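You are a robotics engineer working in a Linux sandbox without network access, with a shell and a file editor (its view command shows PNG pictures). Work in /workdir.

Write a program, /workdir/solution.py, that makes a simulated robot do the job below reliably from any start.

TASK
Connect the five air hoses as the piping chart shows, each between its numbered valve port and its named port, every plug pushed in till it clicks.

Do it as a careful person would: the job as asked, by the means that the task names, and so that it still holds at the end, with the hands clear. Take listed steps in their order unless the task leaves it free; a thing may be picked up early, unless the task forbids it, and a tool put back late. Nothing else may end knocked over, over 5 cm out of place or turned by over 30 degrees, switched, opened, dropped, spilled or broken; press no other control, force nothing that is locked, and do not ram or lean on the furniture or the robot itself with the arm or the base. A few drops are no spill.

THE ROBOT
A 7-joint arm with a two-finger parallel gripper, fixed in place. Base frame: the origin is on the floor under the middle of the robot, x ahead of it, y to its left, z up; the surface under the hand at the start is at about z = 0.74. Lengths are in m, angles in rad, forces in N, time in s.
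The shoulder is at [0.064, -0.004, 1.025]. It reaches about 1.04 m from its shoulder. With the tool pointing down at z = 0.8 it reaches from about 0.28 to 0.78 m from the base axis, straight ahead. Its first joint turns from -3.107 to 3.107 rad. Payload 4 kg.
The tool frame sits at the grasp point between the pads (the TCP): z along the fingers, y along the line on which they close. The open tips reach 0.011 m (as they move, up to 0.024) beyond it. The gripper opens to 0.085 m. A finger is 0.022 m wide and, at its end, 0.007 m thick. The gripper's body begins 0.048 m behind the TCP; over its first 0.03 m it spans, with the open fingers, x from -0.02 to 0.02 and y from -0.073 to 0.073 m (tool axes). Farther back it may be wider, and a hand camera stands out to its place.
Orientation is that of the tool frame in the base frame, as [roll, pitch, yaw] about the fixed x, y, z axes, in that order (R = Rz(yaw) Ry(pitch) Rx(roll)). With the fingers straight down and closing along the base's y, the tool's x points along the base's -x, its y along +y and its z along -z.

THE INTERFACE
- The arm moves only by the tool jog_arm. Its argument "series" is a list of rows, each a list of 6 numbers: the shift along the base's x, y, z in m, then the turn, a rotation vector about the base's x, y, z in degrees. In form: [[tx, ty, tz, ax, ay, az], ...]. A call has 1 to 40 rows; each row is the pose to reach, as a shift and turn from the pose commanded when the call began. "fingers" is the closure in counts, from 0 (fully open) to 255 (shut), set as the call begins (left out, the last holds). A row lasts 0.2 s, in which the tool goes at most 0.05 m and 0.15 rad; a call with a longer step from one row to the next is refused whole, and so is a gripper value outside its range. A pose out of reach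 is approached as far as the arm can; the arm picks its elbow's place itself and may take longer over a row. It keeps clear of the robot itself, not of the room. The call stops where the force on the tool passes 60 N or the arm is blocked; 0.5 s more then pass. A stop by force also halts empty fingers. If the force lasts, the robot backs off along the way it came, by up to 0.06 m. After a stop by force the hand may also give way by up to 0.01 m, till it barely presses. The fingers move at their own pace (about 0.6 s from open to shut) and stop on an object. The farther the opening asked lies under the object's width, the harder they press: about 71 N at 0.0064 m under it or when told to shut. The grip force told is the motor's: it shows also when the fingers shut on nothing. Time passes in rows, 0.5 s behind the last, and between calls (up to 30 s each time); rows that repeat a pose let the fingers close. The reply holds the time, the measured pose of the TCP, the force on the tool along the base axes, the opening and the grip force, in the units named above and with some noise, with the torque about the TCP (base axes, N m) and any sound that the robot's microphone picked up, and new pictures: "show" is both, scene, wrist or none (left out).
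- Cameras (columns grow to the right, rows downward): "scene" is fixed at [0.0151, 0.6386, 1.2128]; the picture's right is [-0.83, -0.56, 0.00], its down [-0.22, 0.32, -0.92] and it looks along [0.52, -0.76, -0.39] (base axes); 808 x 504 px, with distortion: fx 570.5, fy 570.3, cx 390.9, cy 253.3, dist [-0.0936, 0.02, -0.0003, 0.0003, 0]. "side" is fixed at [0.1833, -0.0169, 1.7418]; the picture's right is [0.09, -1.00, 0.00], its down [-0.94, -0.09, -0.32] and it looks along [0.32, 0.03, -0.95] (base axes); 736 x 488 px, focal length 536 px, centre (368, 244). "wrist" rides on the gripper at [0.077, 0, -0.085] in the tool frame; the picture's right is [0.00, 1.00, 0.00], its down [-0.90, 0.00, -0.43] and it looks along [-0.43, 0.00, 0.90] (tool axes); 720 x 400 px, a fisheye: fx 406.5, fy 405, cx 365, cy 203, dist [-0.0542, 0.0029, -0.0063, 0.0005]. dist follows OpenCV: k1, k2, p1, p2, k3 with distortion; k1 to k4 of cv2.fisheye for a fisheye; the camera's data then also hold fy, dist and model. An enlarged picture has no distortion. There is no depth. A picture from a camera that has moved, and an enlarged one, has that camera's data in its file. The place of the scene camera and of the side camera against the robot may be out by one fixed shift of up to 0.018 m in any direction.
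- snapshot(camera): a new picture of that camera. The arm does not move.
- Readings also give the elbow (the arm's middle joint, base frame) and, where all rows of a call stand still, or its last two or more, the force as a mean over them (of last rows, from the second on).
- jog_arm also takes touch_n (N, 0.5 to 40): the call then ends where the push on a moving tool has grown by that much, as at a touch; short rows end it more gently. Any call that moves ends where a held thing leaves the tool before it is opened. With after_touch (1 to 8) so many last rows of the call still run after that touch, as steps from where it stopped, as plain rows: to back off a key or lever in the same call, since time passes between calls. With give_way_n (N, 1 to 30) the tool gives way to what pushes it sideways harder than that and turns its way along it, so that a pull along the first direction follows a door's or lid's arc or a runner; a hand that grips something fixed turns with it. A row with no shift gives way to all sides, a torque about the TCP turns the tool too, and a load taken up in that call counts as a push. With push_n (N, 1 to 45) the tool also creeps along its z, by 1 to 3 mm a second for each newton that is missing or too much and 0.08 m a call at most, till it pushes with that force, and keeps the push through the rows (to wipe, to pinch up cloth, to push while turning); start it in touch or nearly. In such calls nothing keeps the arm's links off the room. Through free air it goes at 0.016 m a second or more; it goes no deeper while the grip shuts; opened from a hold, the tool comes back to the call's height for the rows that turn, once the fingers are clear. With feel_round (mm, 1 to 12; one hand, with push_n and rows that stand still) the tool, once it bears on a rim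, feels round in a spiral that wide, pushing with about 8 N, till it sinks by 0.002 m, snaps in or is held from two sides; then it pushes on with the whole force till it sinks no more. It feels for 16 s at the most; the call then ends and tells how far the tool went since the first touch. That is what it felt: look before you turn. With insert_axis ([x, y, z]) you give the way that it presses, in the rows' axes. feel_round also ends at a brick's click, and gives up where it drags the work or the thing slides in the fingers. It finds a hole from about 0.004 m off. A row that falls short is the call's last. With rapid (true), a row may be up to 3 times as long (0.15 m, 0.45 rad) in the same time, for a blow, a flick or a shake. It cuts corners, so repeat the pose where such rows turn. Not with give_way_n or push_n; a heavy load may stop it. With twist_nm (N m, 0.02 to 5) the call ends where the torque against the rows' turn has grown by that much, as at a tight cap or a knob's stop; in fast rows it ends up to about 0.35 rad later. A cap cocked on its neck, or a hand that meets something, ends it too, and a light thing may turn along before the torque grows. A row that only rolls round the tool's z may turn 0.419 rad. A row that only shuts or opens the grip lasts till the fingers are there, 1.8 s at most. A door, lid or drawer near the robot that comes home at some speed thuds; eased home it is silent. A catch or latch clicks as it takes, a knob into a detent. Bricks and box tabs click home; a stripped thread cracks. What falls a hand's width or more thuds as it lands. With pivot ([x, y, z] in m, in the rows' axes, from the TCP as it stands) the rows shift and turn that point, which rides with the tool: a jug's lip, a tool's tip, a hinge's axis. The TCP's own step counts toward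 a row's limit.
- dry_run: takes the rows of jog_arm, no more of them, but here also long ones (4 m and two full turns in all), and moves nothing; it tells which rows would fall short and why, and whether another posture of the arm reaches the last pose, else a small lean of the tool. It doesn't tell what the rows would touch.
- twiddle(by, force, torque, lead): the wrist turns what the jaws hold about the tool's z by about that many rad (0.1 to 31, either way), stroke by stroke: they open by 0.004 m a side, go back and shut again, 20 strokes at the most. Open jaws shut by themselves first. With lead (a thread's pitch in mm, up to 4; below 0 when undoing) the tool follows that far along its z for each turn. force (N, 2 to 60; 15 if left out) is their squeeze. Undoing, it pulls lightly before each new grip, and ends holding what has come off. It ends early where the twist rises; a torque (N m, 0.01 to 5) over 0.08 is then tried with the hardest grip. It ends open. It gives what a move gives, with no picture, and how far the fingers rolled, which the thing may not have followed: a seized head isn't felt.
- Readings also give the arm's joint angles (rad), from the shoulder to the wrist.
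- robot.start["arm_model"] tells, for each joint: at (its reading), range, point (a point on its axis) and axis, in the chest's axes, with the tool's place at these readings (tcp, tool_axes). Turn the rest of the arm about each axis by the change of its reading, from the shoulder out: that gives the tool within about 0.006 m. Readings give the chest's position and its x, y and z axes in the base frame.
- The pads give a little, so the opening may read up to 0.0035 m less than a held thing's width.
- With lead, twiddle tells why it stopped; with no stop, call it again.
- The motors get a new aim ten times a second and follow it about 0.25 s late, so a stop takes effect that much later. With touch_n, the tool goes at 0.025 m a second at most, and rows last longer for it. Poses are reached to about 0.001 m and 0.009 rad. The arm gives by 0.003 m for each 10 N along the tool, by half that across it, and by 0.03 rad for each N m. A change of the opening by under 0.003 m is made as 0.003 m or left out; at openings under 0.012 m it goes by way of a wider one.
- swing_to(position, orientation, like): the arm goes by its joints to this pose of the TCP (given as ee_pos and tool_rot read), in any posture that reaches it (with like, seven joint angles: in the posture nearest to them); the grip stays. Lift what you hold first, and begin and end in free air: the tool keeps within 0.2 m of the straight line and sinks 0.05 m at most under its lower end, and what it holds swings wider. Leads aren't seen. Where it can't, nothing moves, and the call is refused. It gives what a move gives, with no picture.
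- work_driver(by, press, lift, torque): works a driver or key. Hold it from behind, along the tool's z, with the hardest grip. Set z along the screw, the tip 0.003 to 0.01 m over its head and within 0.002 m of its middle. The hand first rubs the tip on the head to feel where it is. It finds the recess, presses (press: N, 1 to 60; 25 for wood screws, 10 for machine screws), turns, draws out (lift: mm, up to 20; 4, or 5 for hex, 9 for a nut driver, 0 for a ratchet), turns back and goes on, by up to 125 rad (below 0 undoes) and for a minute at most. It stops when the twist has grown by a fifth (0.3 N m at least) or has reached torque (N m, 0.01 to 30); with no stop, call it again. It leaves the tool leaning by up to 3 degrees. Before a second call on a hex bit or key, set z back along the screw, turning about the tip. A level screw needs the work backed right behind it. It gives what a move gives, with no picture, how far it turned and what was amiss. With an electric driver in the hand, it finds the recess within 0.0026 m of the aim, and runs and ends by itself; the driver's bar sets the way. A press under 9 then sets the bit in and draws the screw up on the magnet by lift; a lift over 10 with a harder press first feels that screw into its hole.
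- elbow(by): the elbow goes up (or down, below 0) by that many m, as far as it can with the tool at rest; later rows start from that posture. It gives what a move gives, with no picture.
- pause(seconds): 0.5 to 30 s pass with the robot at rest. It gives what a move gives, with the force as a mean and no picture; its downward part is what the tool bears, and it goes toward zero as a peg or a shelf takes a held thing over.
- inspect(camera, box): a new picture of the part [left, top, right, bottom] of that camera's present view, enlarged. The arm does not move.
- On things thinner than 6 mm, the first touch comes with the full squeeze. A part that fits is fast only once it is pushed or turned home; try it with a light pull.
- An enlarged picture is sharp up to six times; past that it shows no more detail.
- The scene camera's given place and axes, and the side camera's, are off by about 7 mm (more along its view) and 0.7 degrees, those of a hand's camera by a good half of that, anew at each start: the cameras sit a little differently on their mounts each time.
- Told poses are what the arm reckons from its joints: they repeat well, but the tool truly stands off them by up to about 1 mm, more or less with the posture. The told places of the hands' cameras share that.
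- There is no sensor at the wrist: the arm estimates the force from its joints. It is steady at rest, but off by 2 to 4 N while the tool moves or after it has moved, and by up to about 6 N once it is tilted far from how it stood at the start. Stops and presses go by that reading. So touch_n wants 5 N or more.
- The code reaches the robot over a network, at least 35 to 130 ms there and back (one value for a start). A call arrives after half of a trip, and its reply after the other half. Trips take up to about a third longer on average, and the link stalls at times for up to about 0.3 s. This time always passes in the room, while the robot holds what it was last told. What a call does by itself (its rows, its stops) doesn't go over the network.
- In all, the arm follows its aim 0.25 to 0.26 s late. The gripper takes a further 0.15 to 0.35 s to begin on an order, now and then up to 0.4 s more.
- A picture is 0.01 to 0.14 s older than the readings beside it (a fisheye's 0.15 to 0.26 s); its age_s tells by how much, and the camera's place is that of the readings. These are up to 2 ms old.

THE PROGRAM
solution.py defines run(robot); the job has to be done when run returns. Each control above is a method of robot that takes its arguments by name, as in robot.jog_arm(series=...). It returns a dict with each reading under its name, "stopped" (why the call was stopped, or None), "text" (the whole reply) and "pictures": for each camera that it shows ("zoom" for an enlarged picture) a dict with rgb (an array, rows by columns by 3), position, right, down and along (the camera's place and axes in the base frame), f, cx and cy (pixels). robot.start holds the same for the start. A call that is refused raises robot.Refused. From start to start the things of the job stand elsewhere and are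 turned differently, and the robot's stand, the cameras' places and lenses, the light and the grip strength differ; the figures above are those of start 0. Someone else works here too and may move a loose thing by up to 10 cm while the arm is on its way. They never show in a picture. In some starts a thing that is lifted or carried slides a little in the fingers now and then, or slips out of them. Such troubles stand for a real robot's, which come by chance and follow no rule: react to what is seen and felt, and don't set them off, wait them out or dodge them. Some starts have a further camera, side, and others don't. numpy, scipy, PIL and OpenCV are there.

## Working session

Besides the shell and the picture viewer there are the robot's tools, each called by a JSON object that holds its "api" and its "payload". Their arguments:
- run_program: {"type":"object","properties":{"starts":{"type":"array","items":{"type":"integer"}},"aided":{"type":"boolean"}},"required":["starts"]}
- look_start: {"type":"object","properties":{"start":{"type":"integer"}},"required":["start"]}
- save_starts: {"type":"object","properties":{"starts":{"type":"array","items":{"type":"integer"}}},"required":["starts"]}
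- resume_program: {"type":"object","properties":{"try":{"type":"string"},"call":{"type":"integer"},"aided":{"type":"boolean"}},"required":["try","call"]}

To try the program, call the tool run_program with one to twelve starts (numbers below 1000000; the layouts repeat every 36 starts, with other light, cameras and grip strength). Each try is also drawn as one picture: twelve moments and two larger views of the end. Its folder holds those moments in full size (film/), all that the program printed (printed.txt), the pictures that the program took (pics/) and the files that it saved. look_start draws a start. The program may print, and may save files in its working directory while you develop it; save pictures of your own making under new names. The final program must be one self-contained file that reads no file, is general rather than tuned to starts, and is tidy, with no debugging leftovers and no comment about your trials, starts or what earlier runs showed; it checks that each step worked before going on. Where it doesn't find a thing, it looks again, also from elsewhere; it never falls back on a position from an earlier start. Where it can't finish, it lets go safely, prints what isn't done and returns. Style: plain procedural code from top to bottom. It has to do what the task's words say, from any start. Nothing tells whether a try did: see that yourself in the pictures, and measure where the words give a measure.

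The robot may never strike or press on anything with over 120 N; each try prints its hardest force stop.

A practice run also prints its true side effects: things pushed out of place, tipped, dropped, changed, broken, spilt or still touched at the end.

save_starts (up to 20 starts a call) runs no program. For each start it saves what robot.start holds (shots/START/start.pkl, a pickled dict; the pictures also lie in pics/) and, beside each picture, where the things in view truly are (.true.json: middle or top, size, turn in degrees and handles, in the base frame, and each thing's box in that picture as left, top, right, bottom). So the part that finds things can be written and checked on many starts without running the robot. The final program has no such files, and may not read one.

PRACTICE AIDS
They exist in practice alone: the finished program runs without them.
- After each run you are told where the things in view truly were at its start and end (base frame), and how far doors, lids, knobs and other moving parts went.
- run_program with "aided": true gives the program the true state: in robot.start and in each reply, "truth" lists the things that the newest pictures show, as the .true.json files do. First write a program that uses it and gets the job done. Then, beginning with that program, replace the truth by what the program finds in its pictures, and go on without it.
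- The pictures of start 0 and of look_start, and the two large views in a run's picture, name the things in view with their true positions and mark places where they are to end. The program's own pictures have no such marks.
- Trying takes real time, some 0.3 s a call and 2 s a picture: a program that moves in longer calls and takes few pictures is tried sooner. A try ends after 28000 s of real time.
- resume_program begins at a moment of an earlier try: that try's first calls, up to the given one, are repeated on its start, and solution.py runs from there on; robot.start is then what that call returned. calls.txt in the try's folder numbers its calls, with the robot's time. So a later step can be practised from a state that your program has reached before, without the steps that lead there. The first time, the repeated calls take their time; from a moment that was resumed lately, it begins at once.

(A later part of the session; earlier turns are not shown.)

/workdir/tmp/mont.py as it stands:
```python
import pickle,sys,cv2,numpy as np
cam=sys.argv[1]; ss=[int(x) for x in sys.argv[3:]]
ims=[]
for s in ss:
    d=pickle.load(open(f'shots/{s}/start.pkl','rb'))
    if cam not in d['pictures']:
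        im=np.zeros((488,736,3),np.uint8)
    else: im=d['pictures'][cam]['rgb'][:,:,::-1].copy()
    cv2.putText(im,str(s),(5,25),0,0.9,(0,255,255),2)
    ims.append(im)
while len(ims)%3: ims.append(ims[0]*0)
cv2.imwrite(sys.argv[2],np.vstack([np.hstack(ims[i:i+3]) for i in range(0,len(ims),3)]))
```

View /workdir/tmp/a.png

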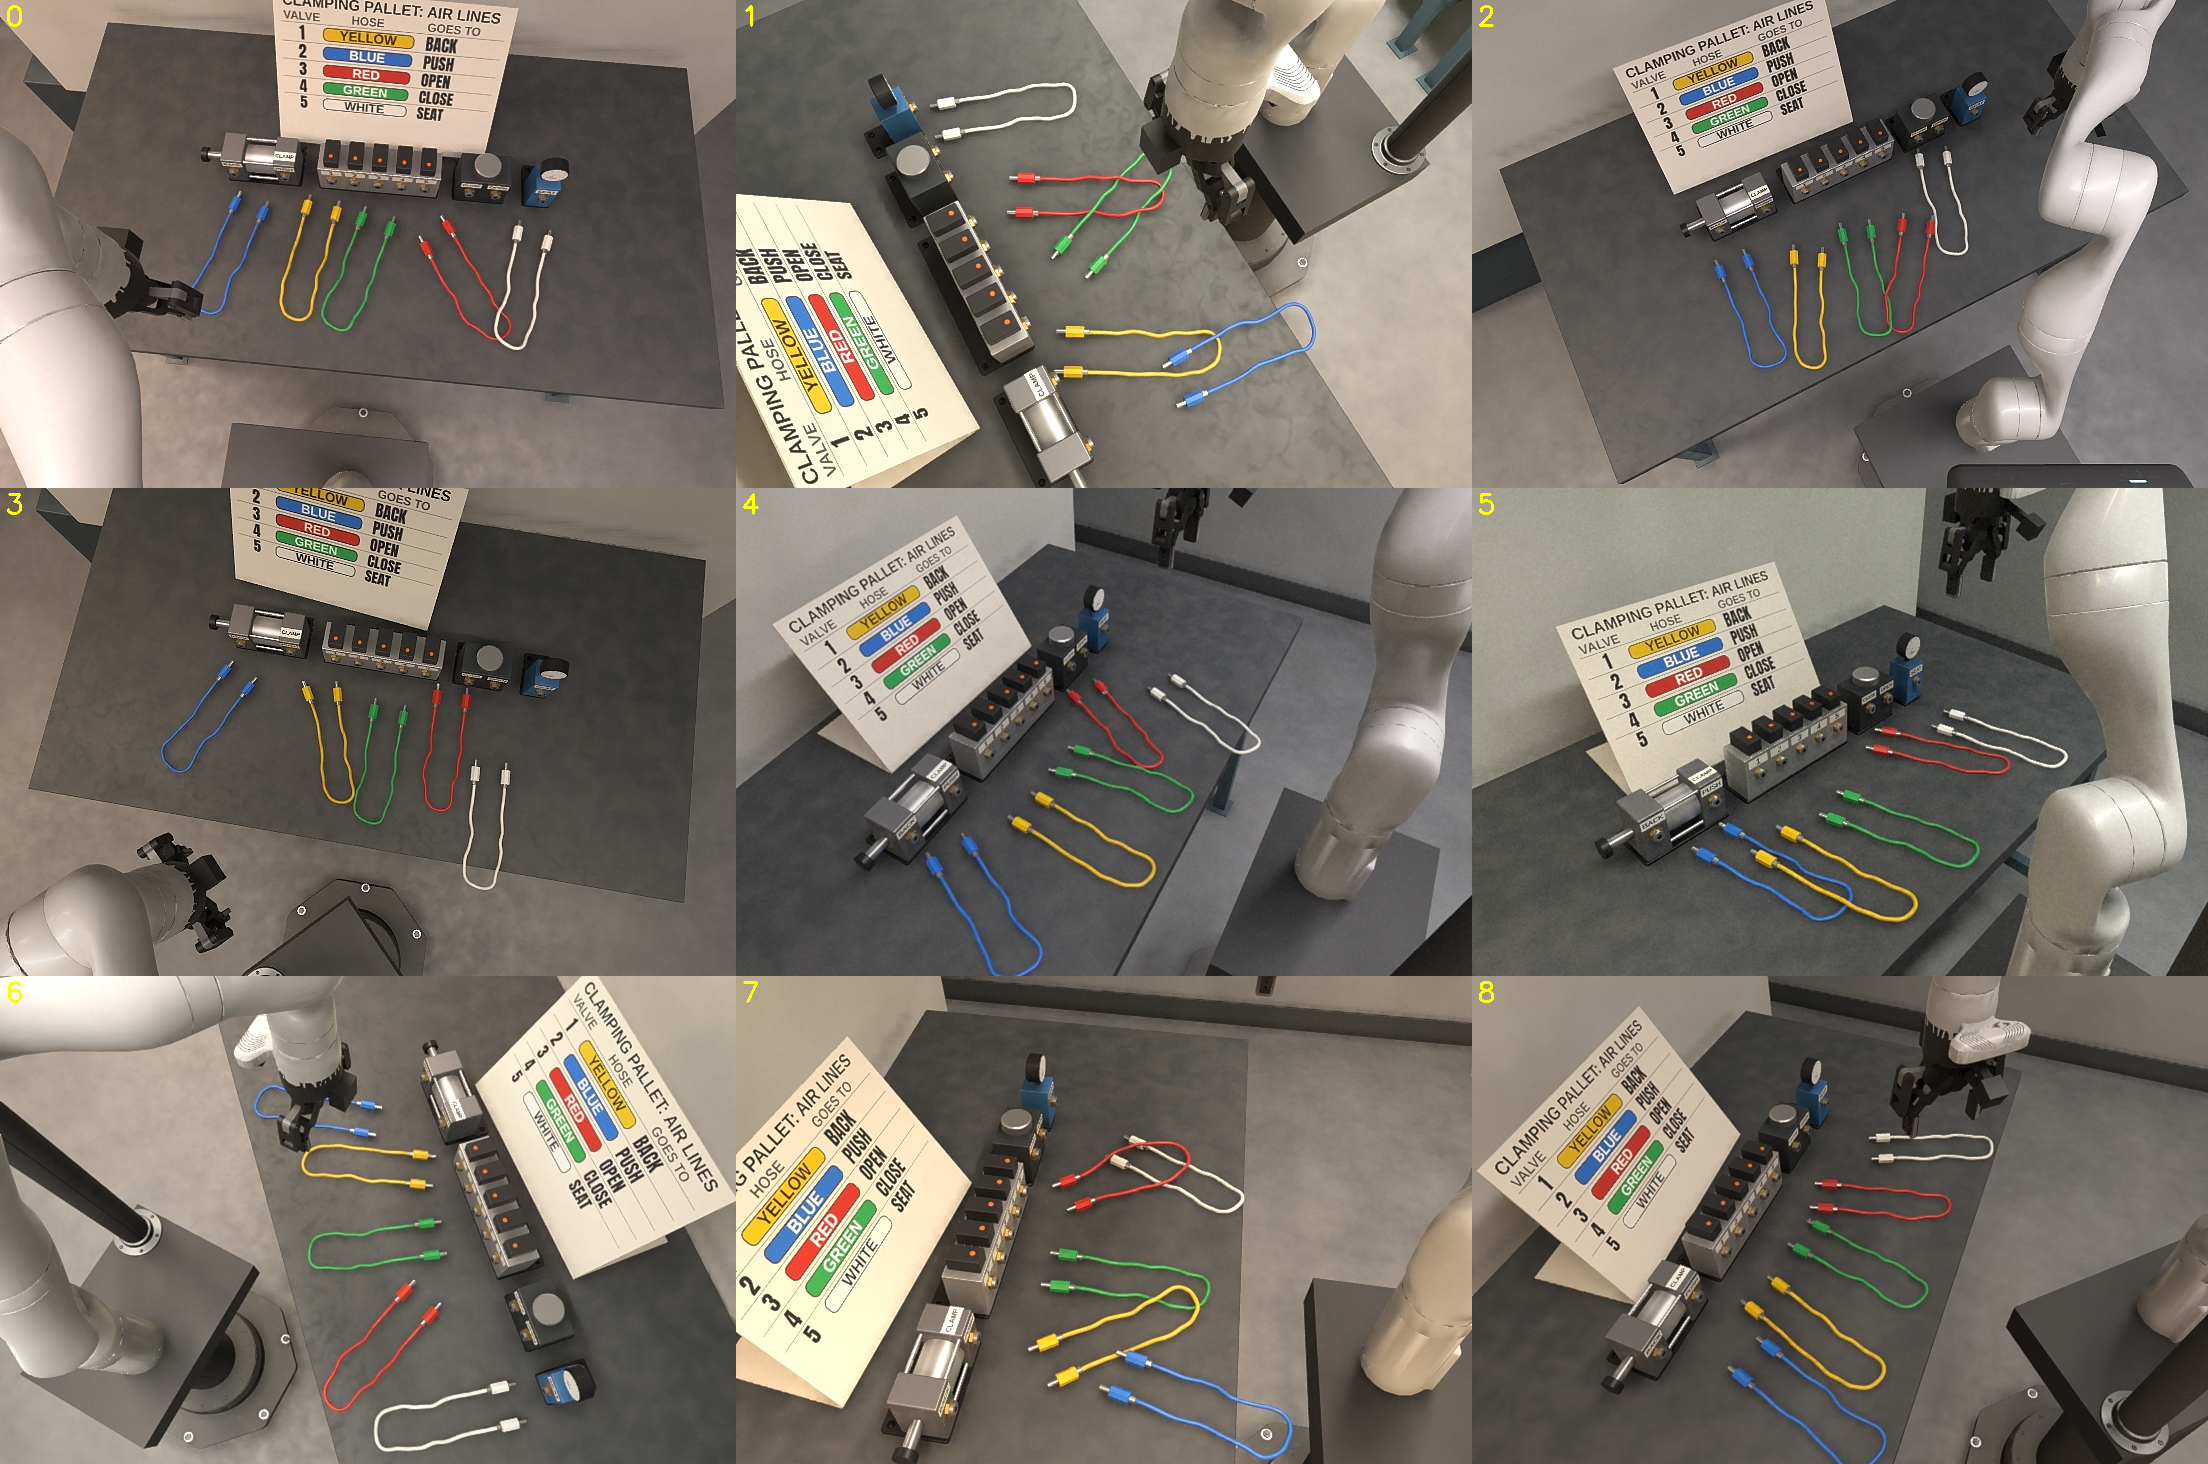

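View /workdir/tmp/b.png

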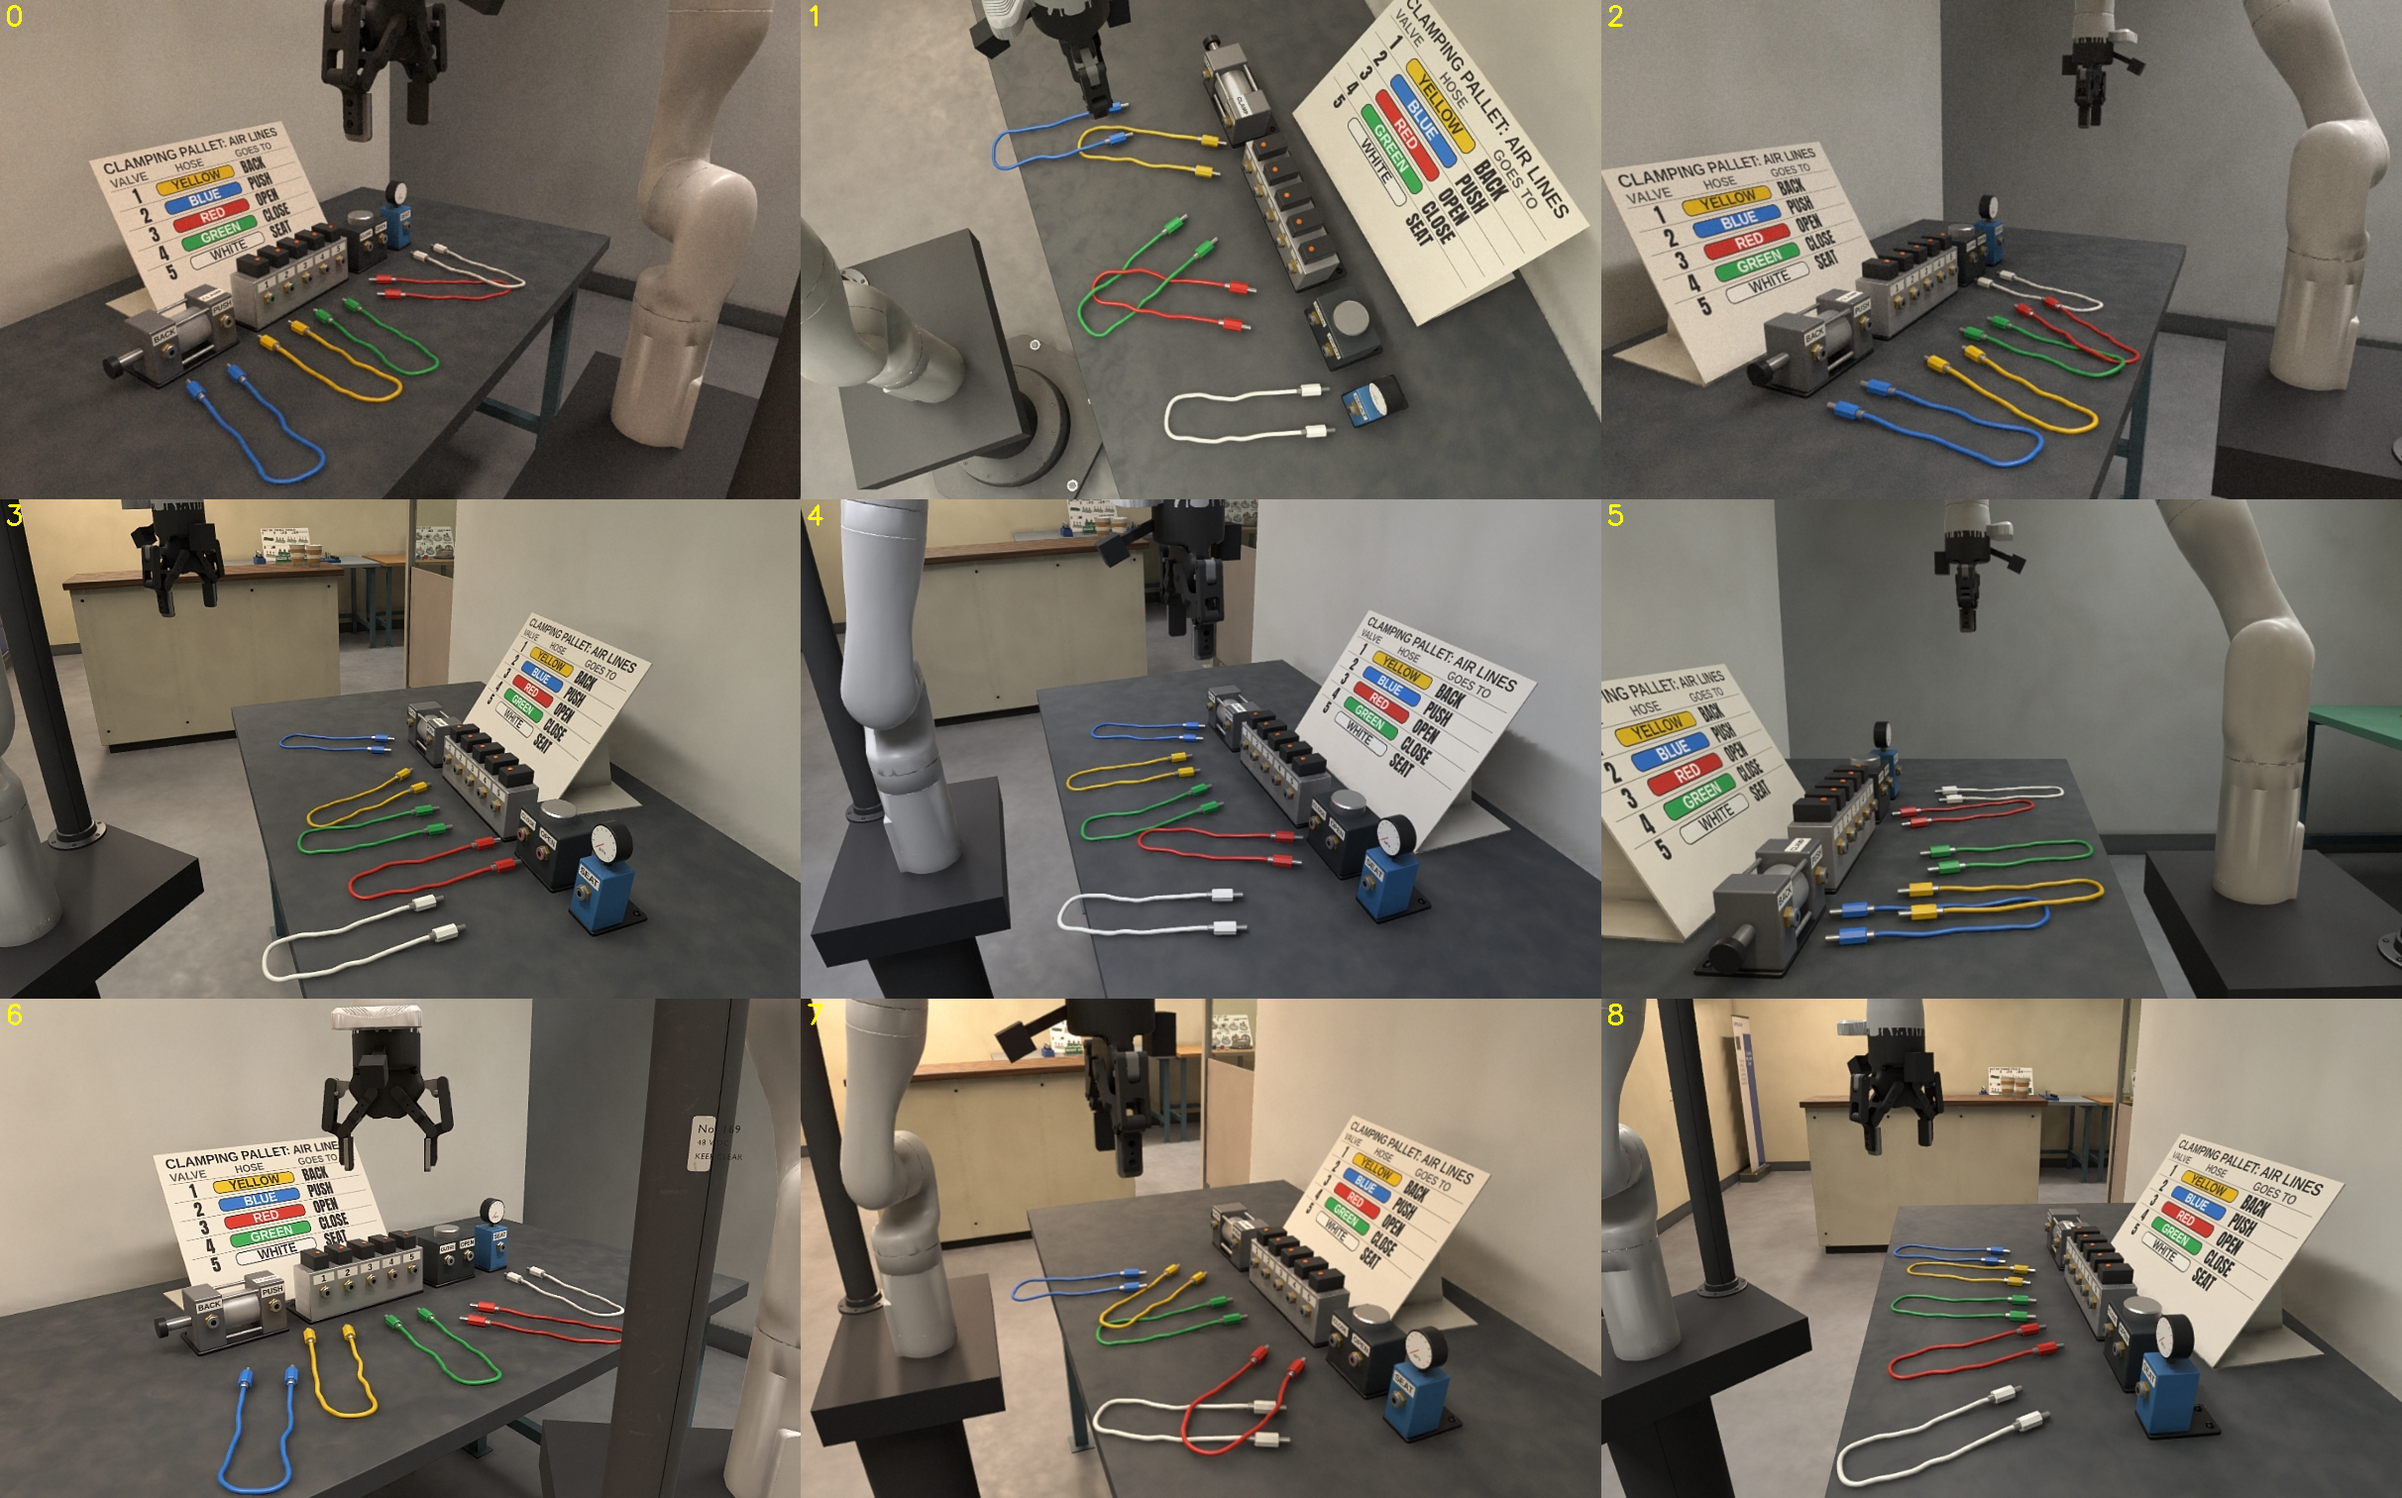

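View /workdir/tmp/c.png

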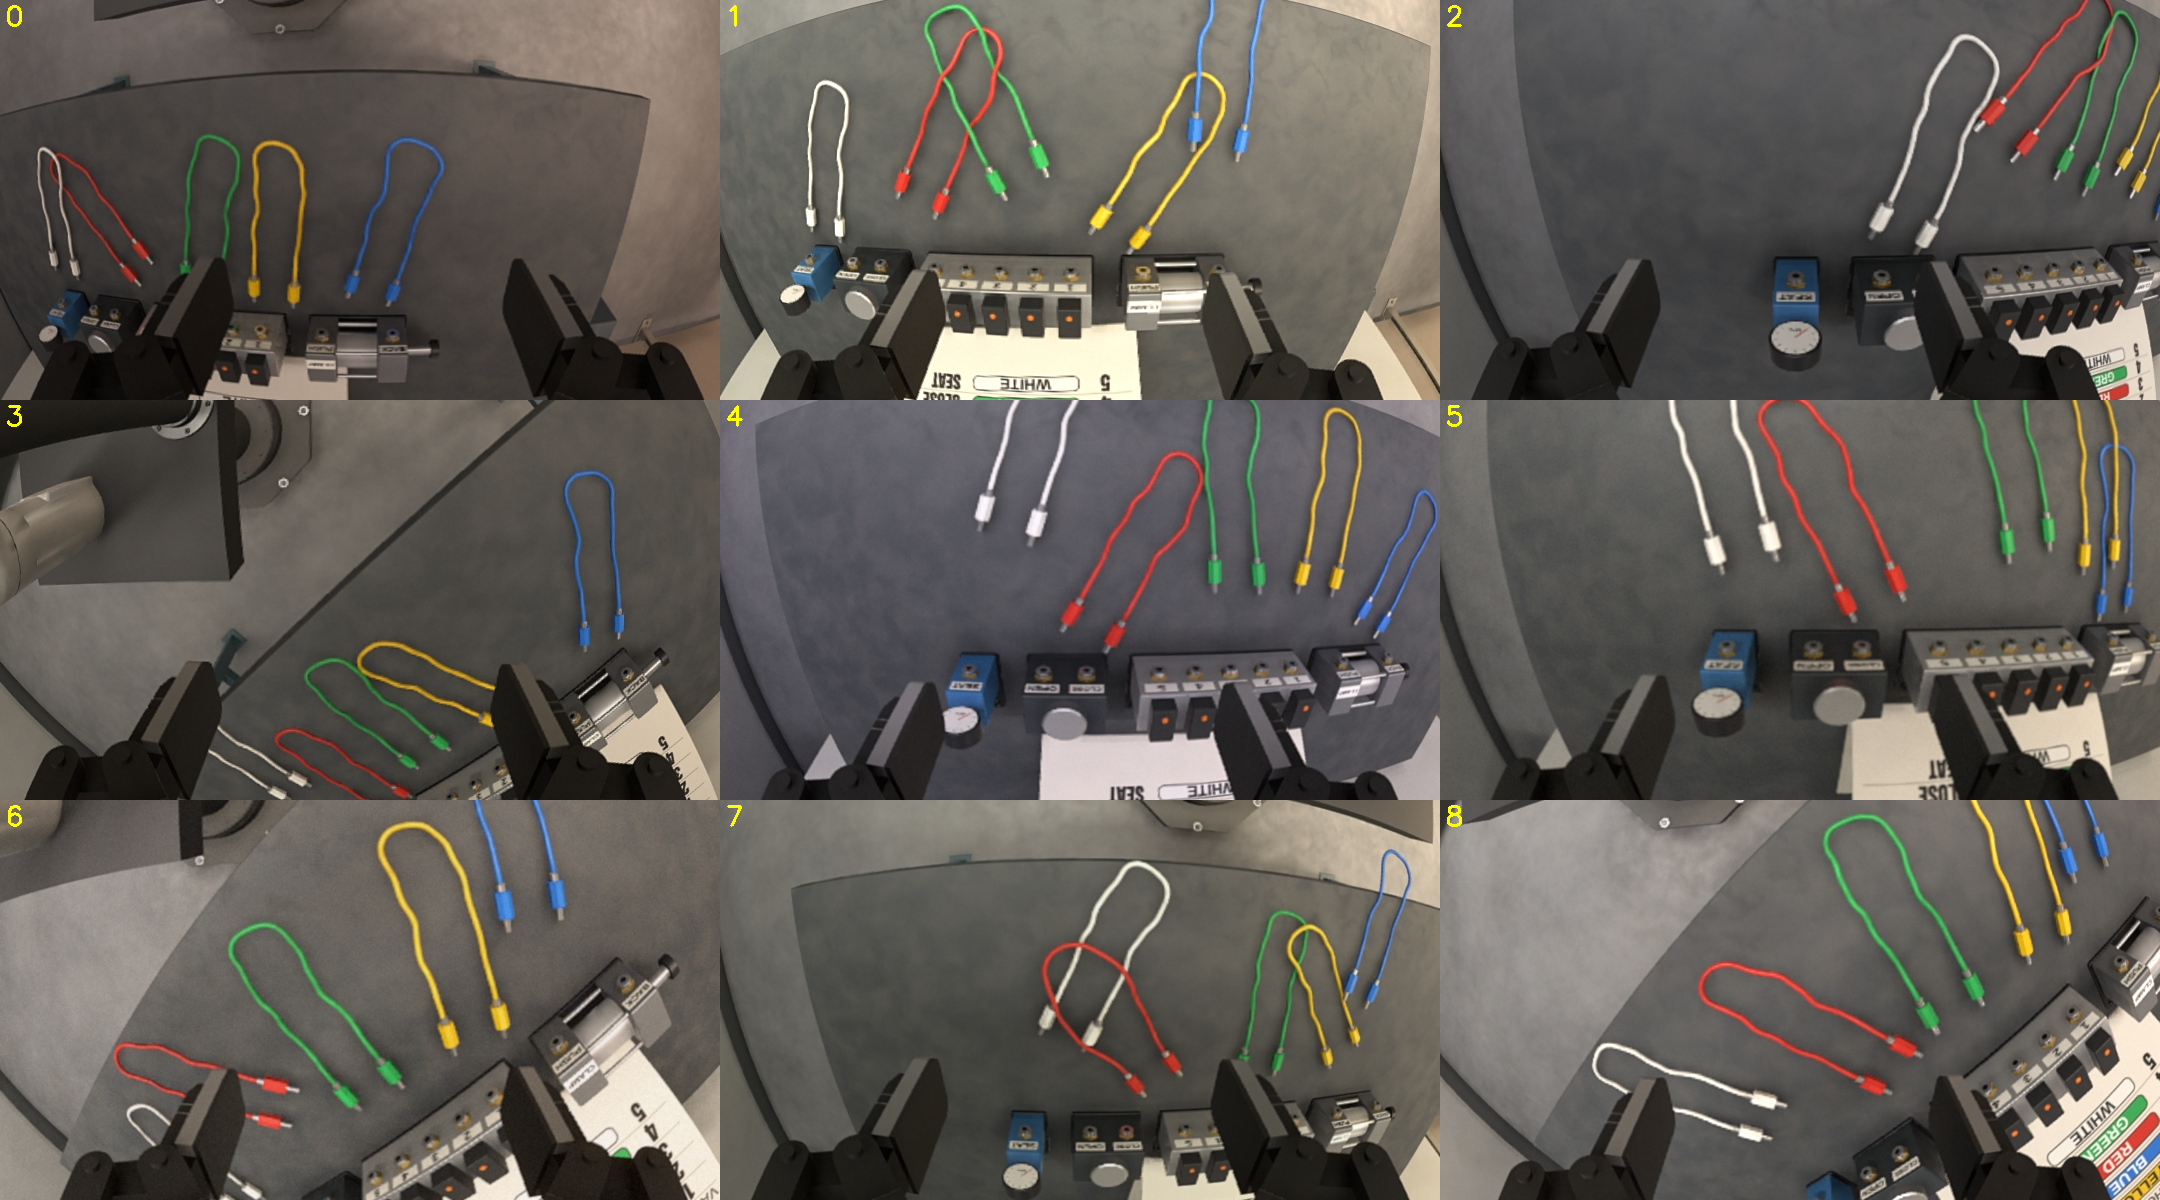

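```bash
cd /workdir; python3 tmp/mont.py side tmp/a.png 9 10 11 12 13 14 15 16 17; python3 tmp/mont.py side tmp/b.png 18 19 20 21 22 23 24 25 26;  python3 tmp/mont.py side tmp/c.png 27 28 29 30 31 32 33 34 35
```

```text
(no output)
```

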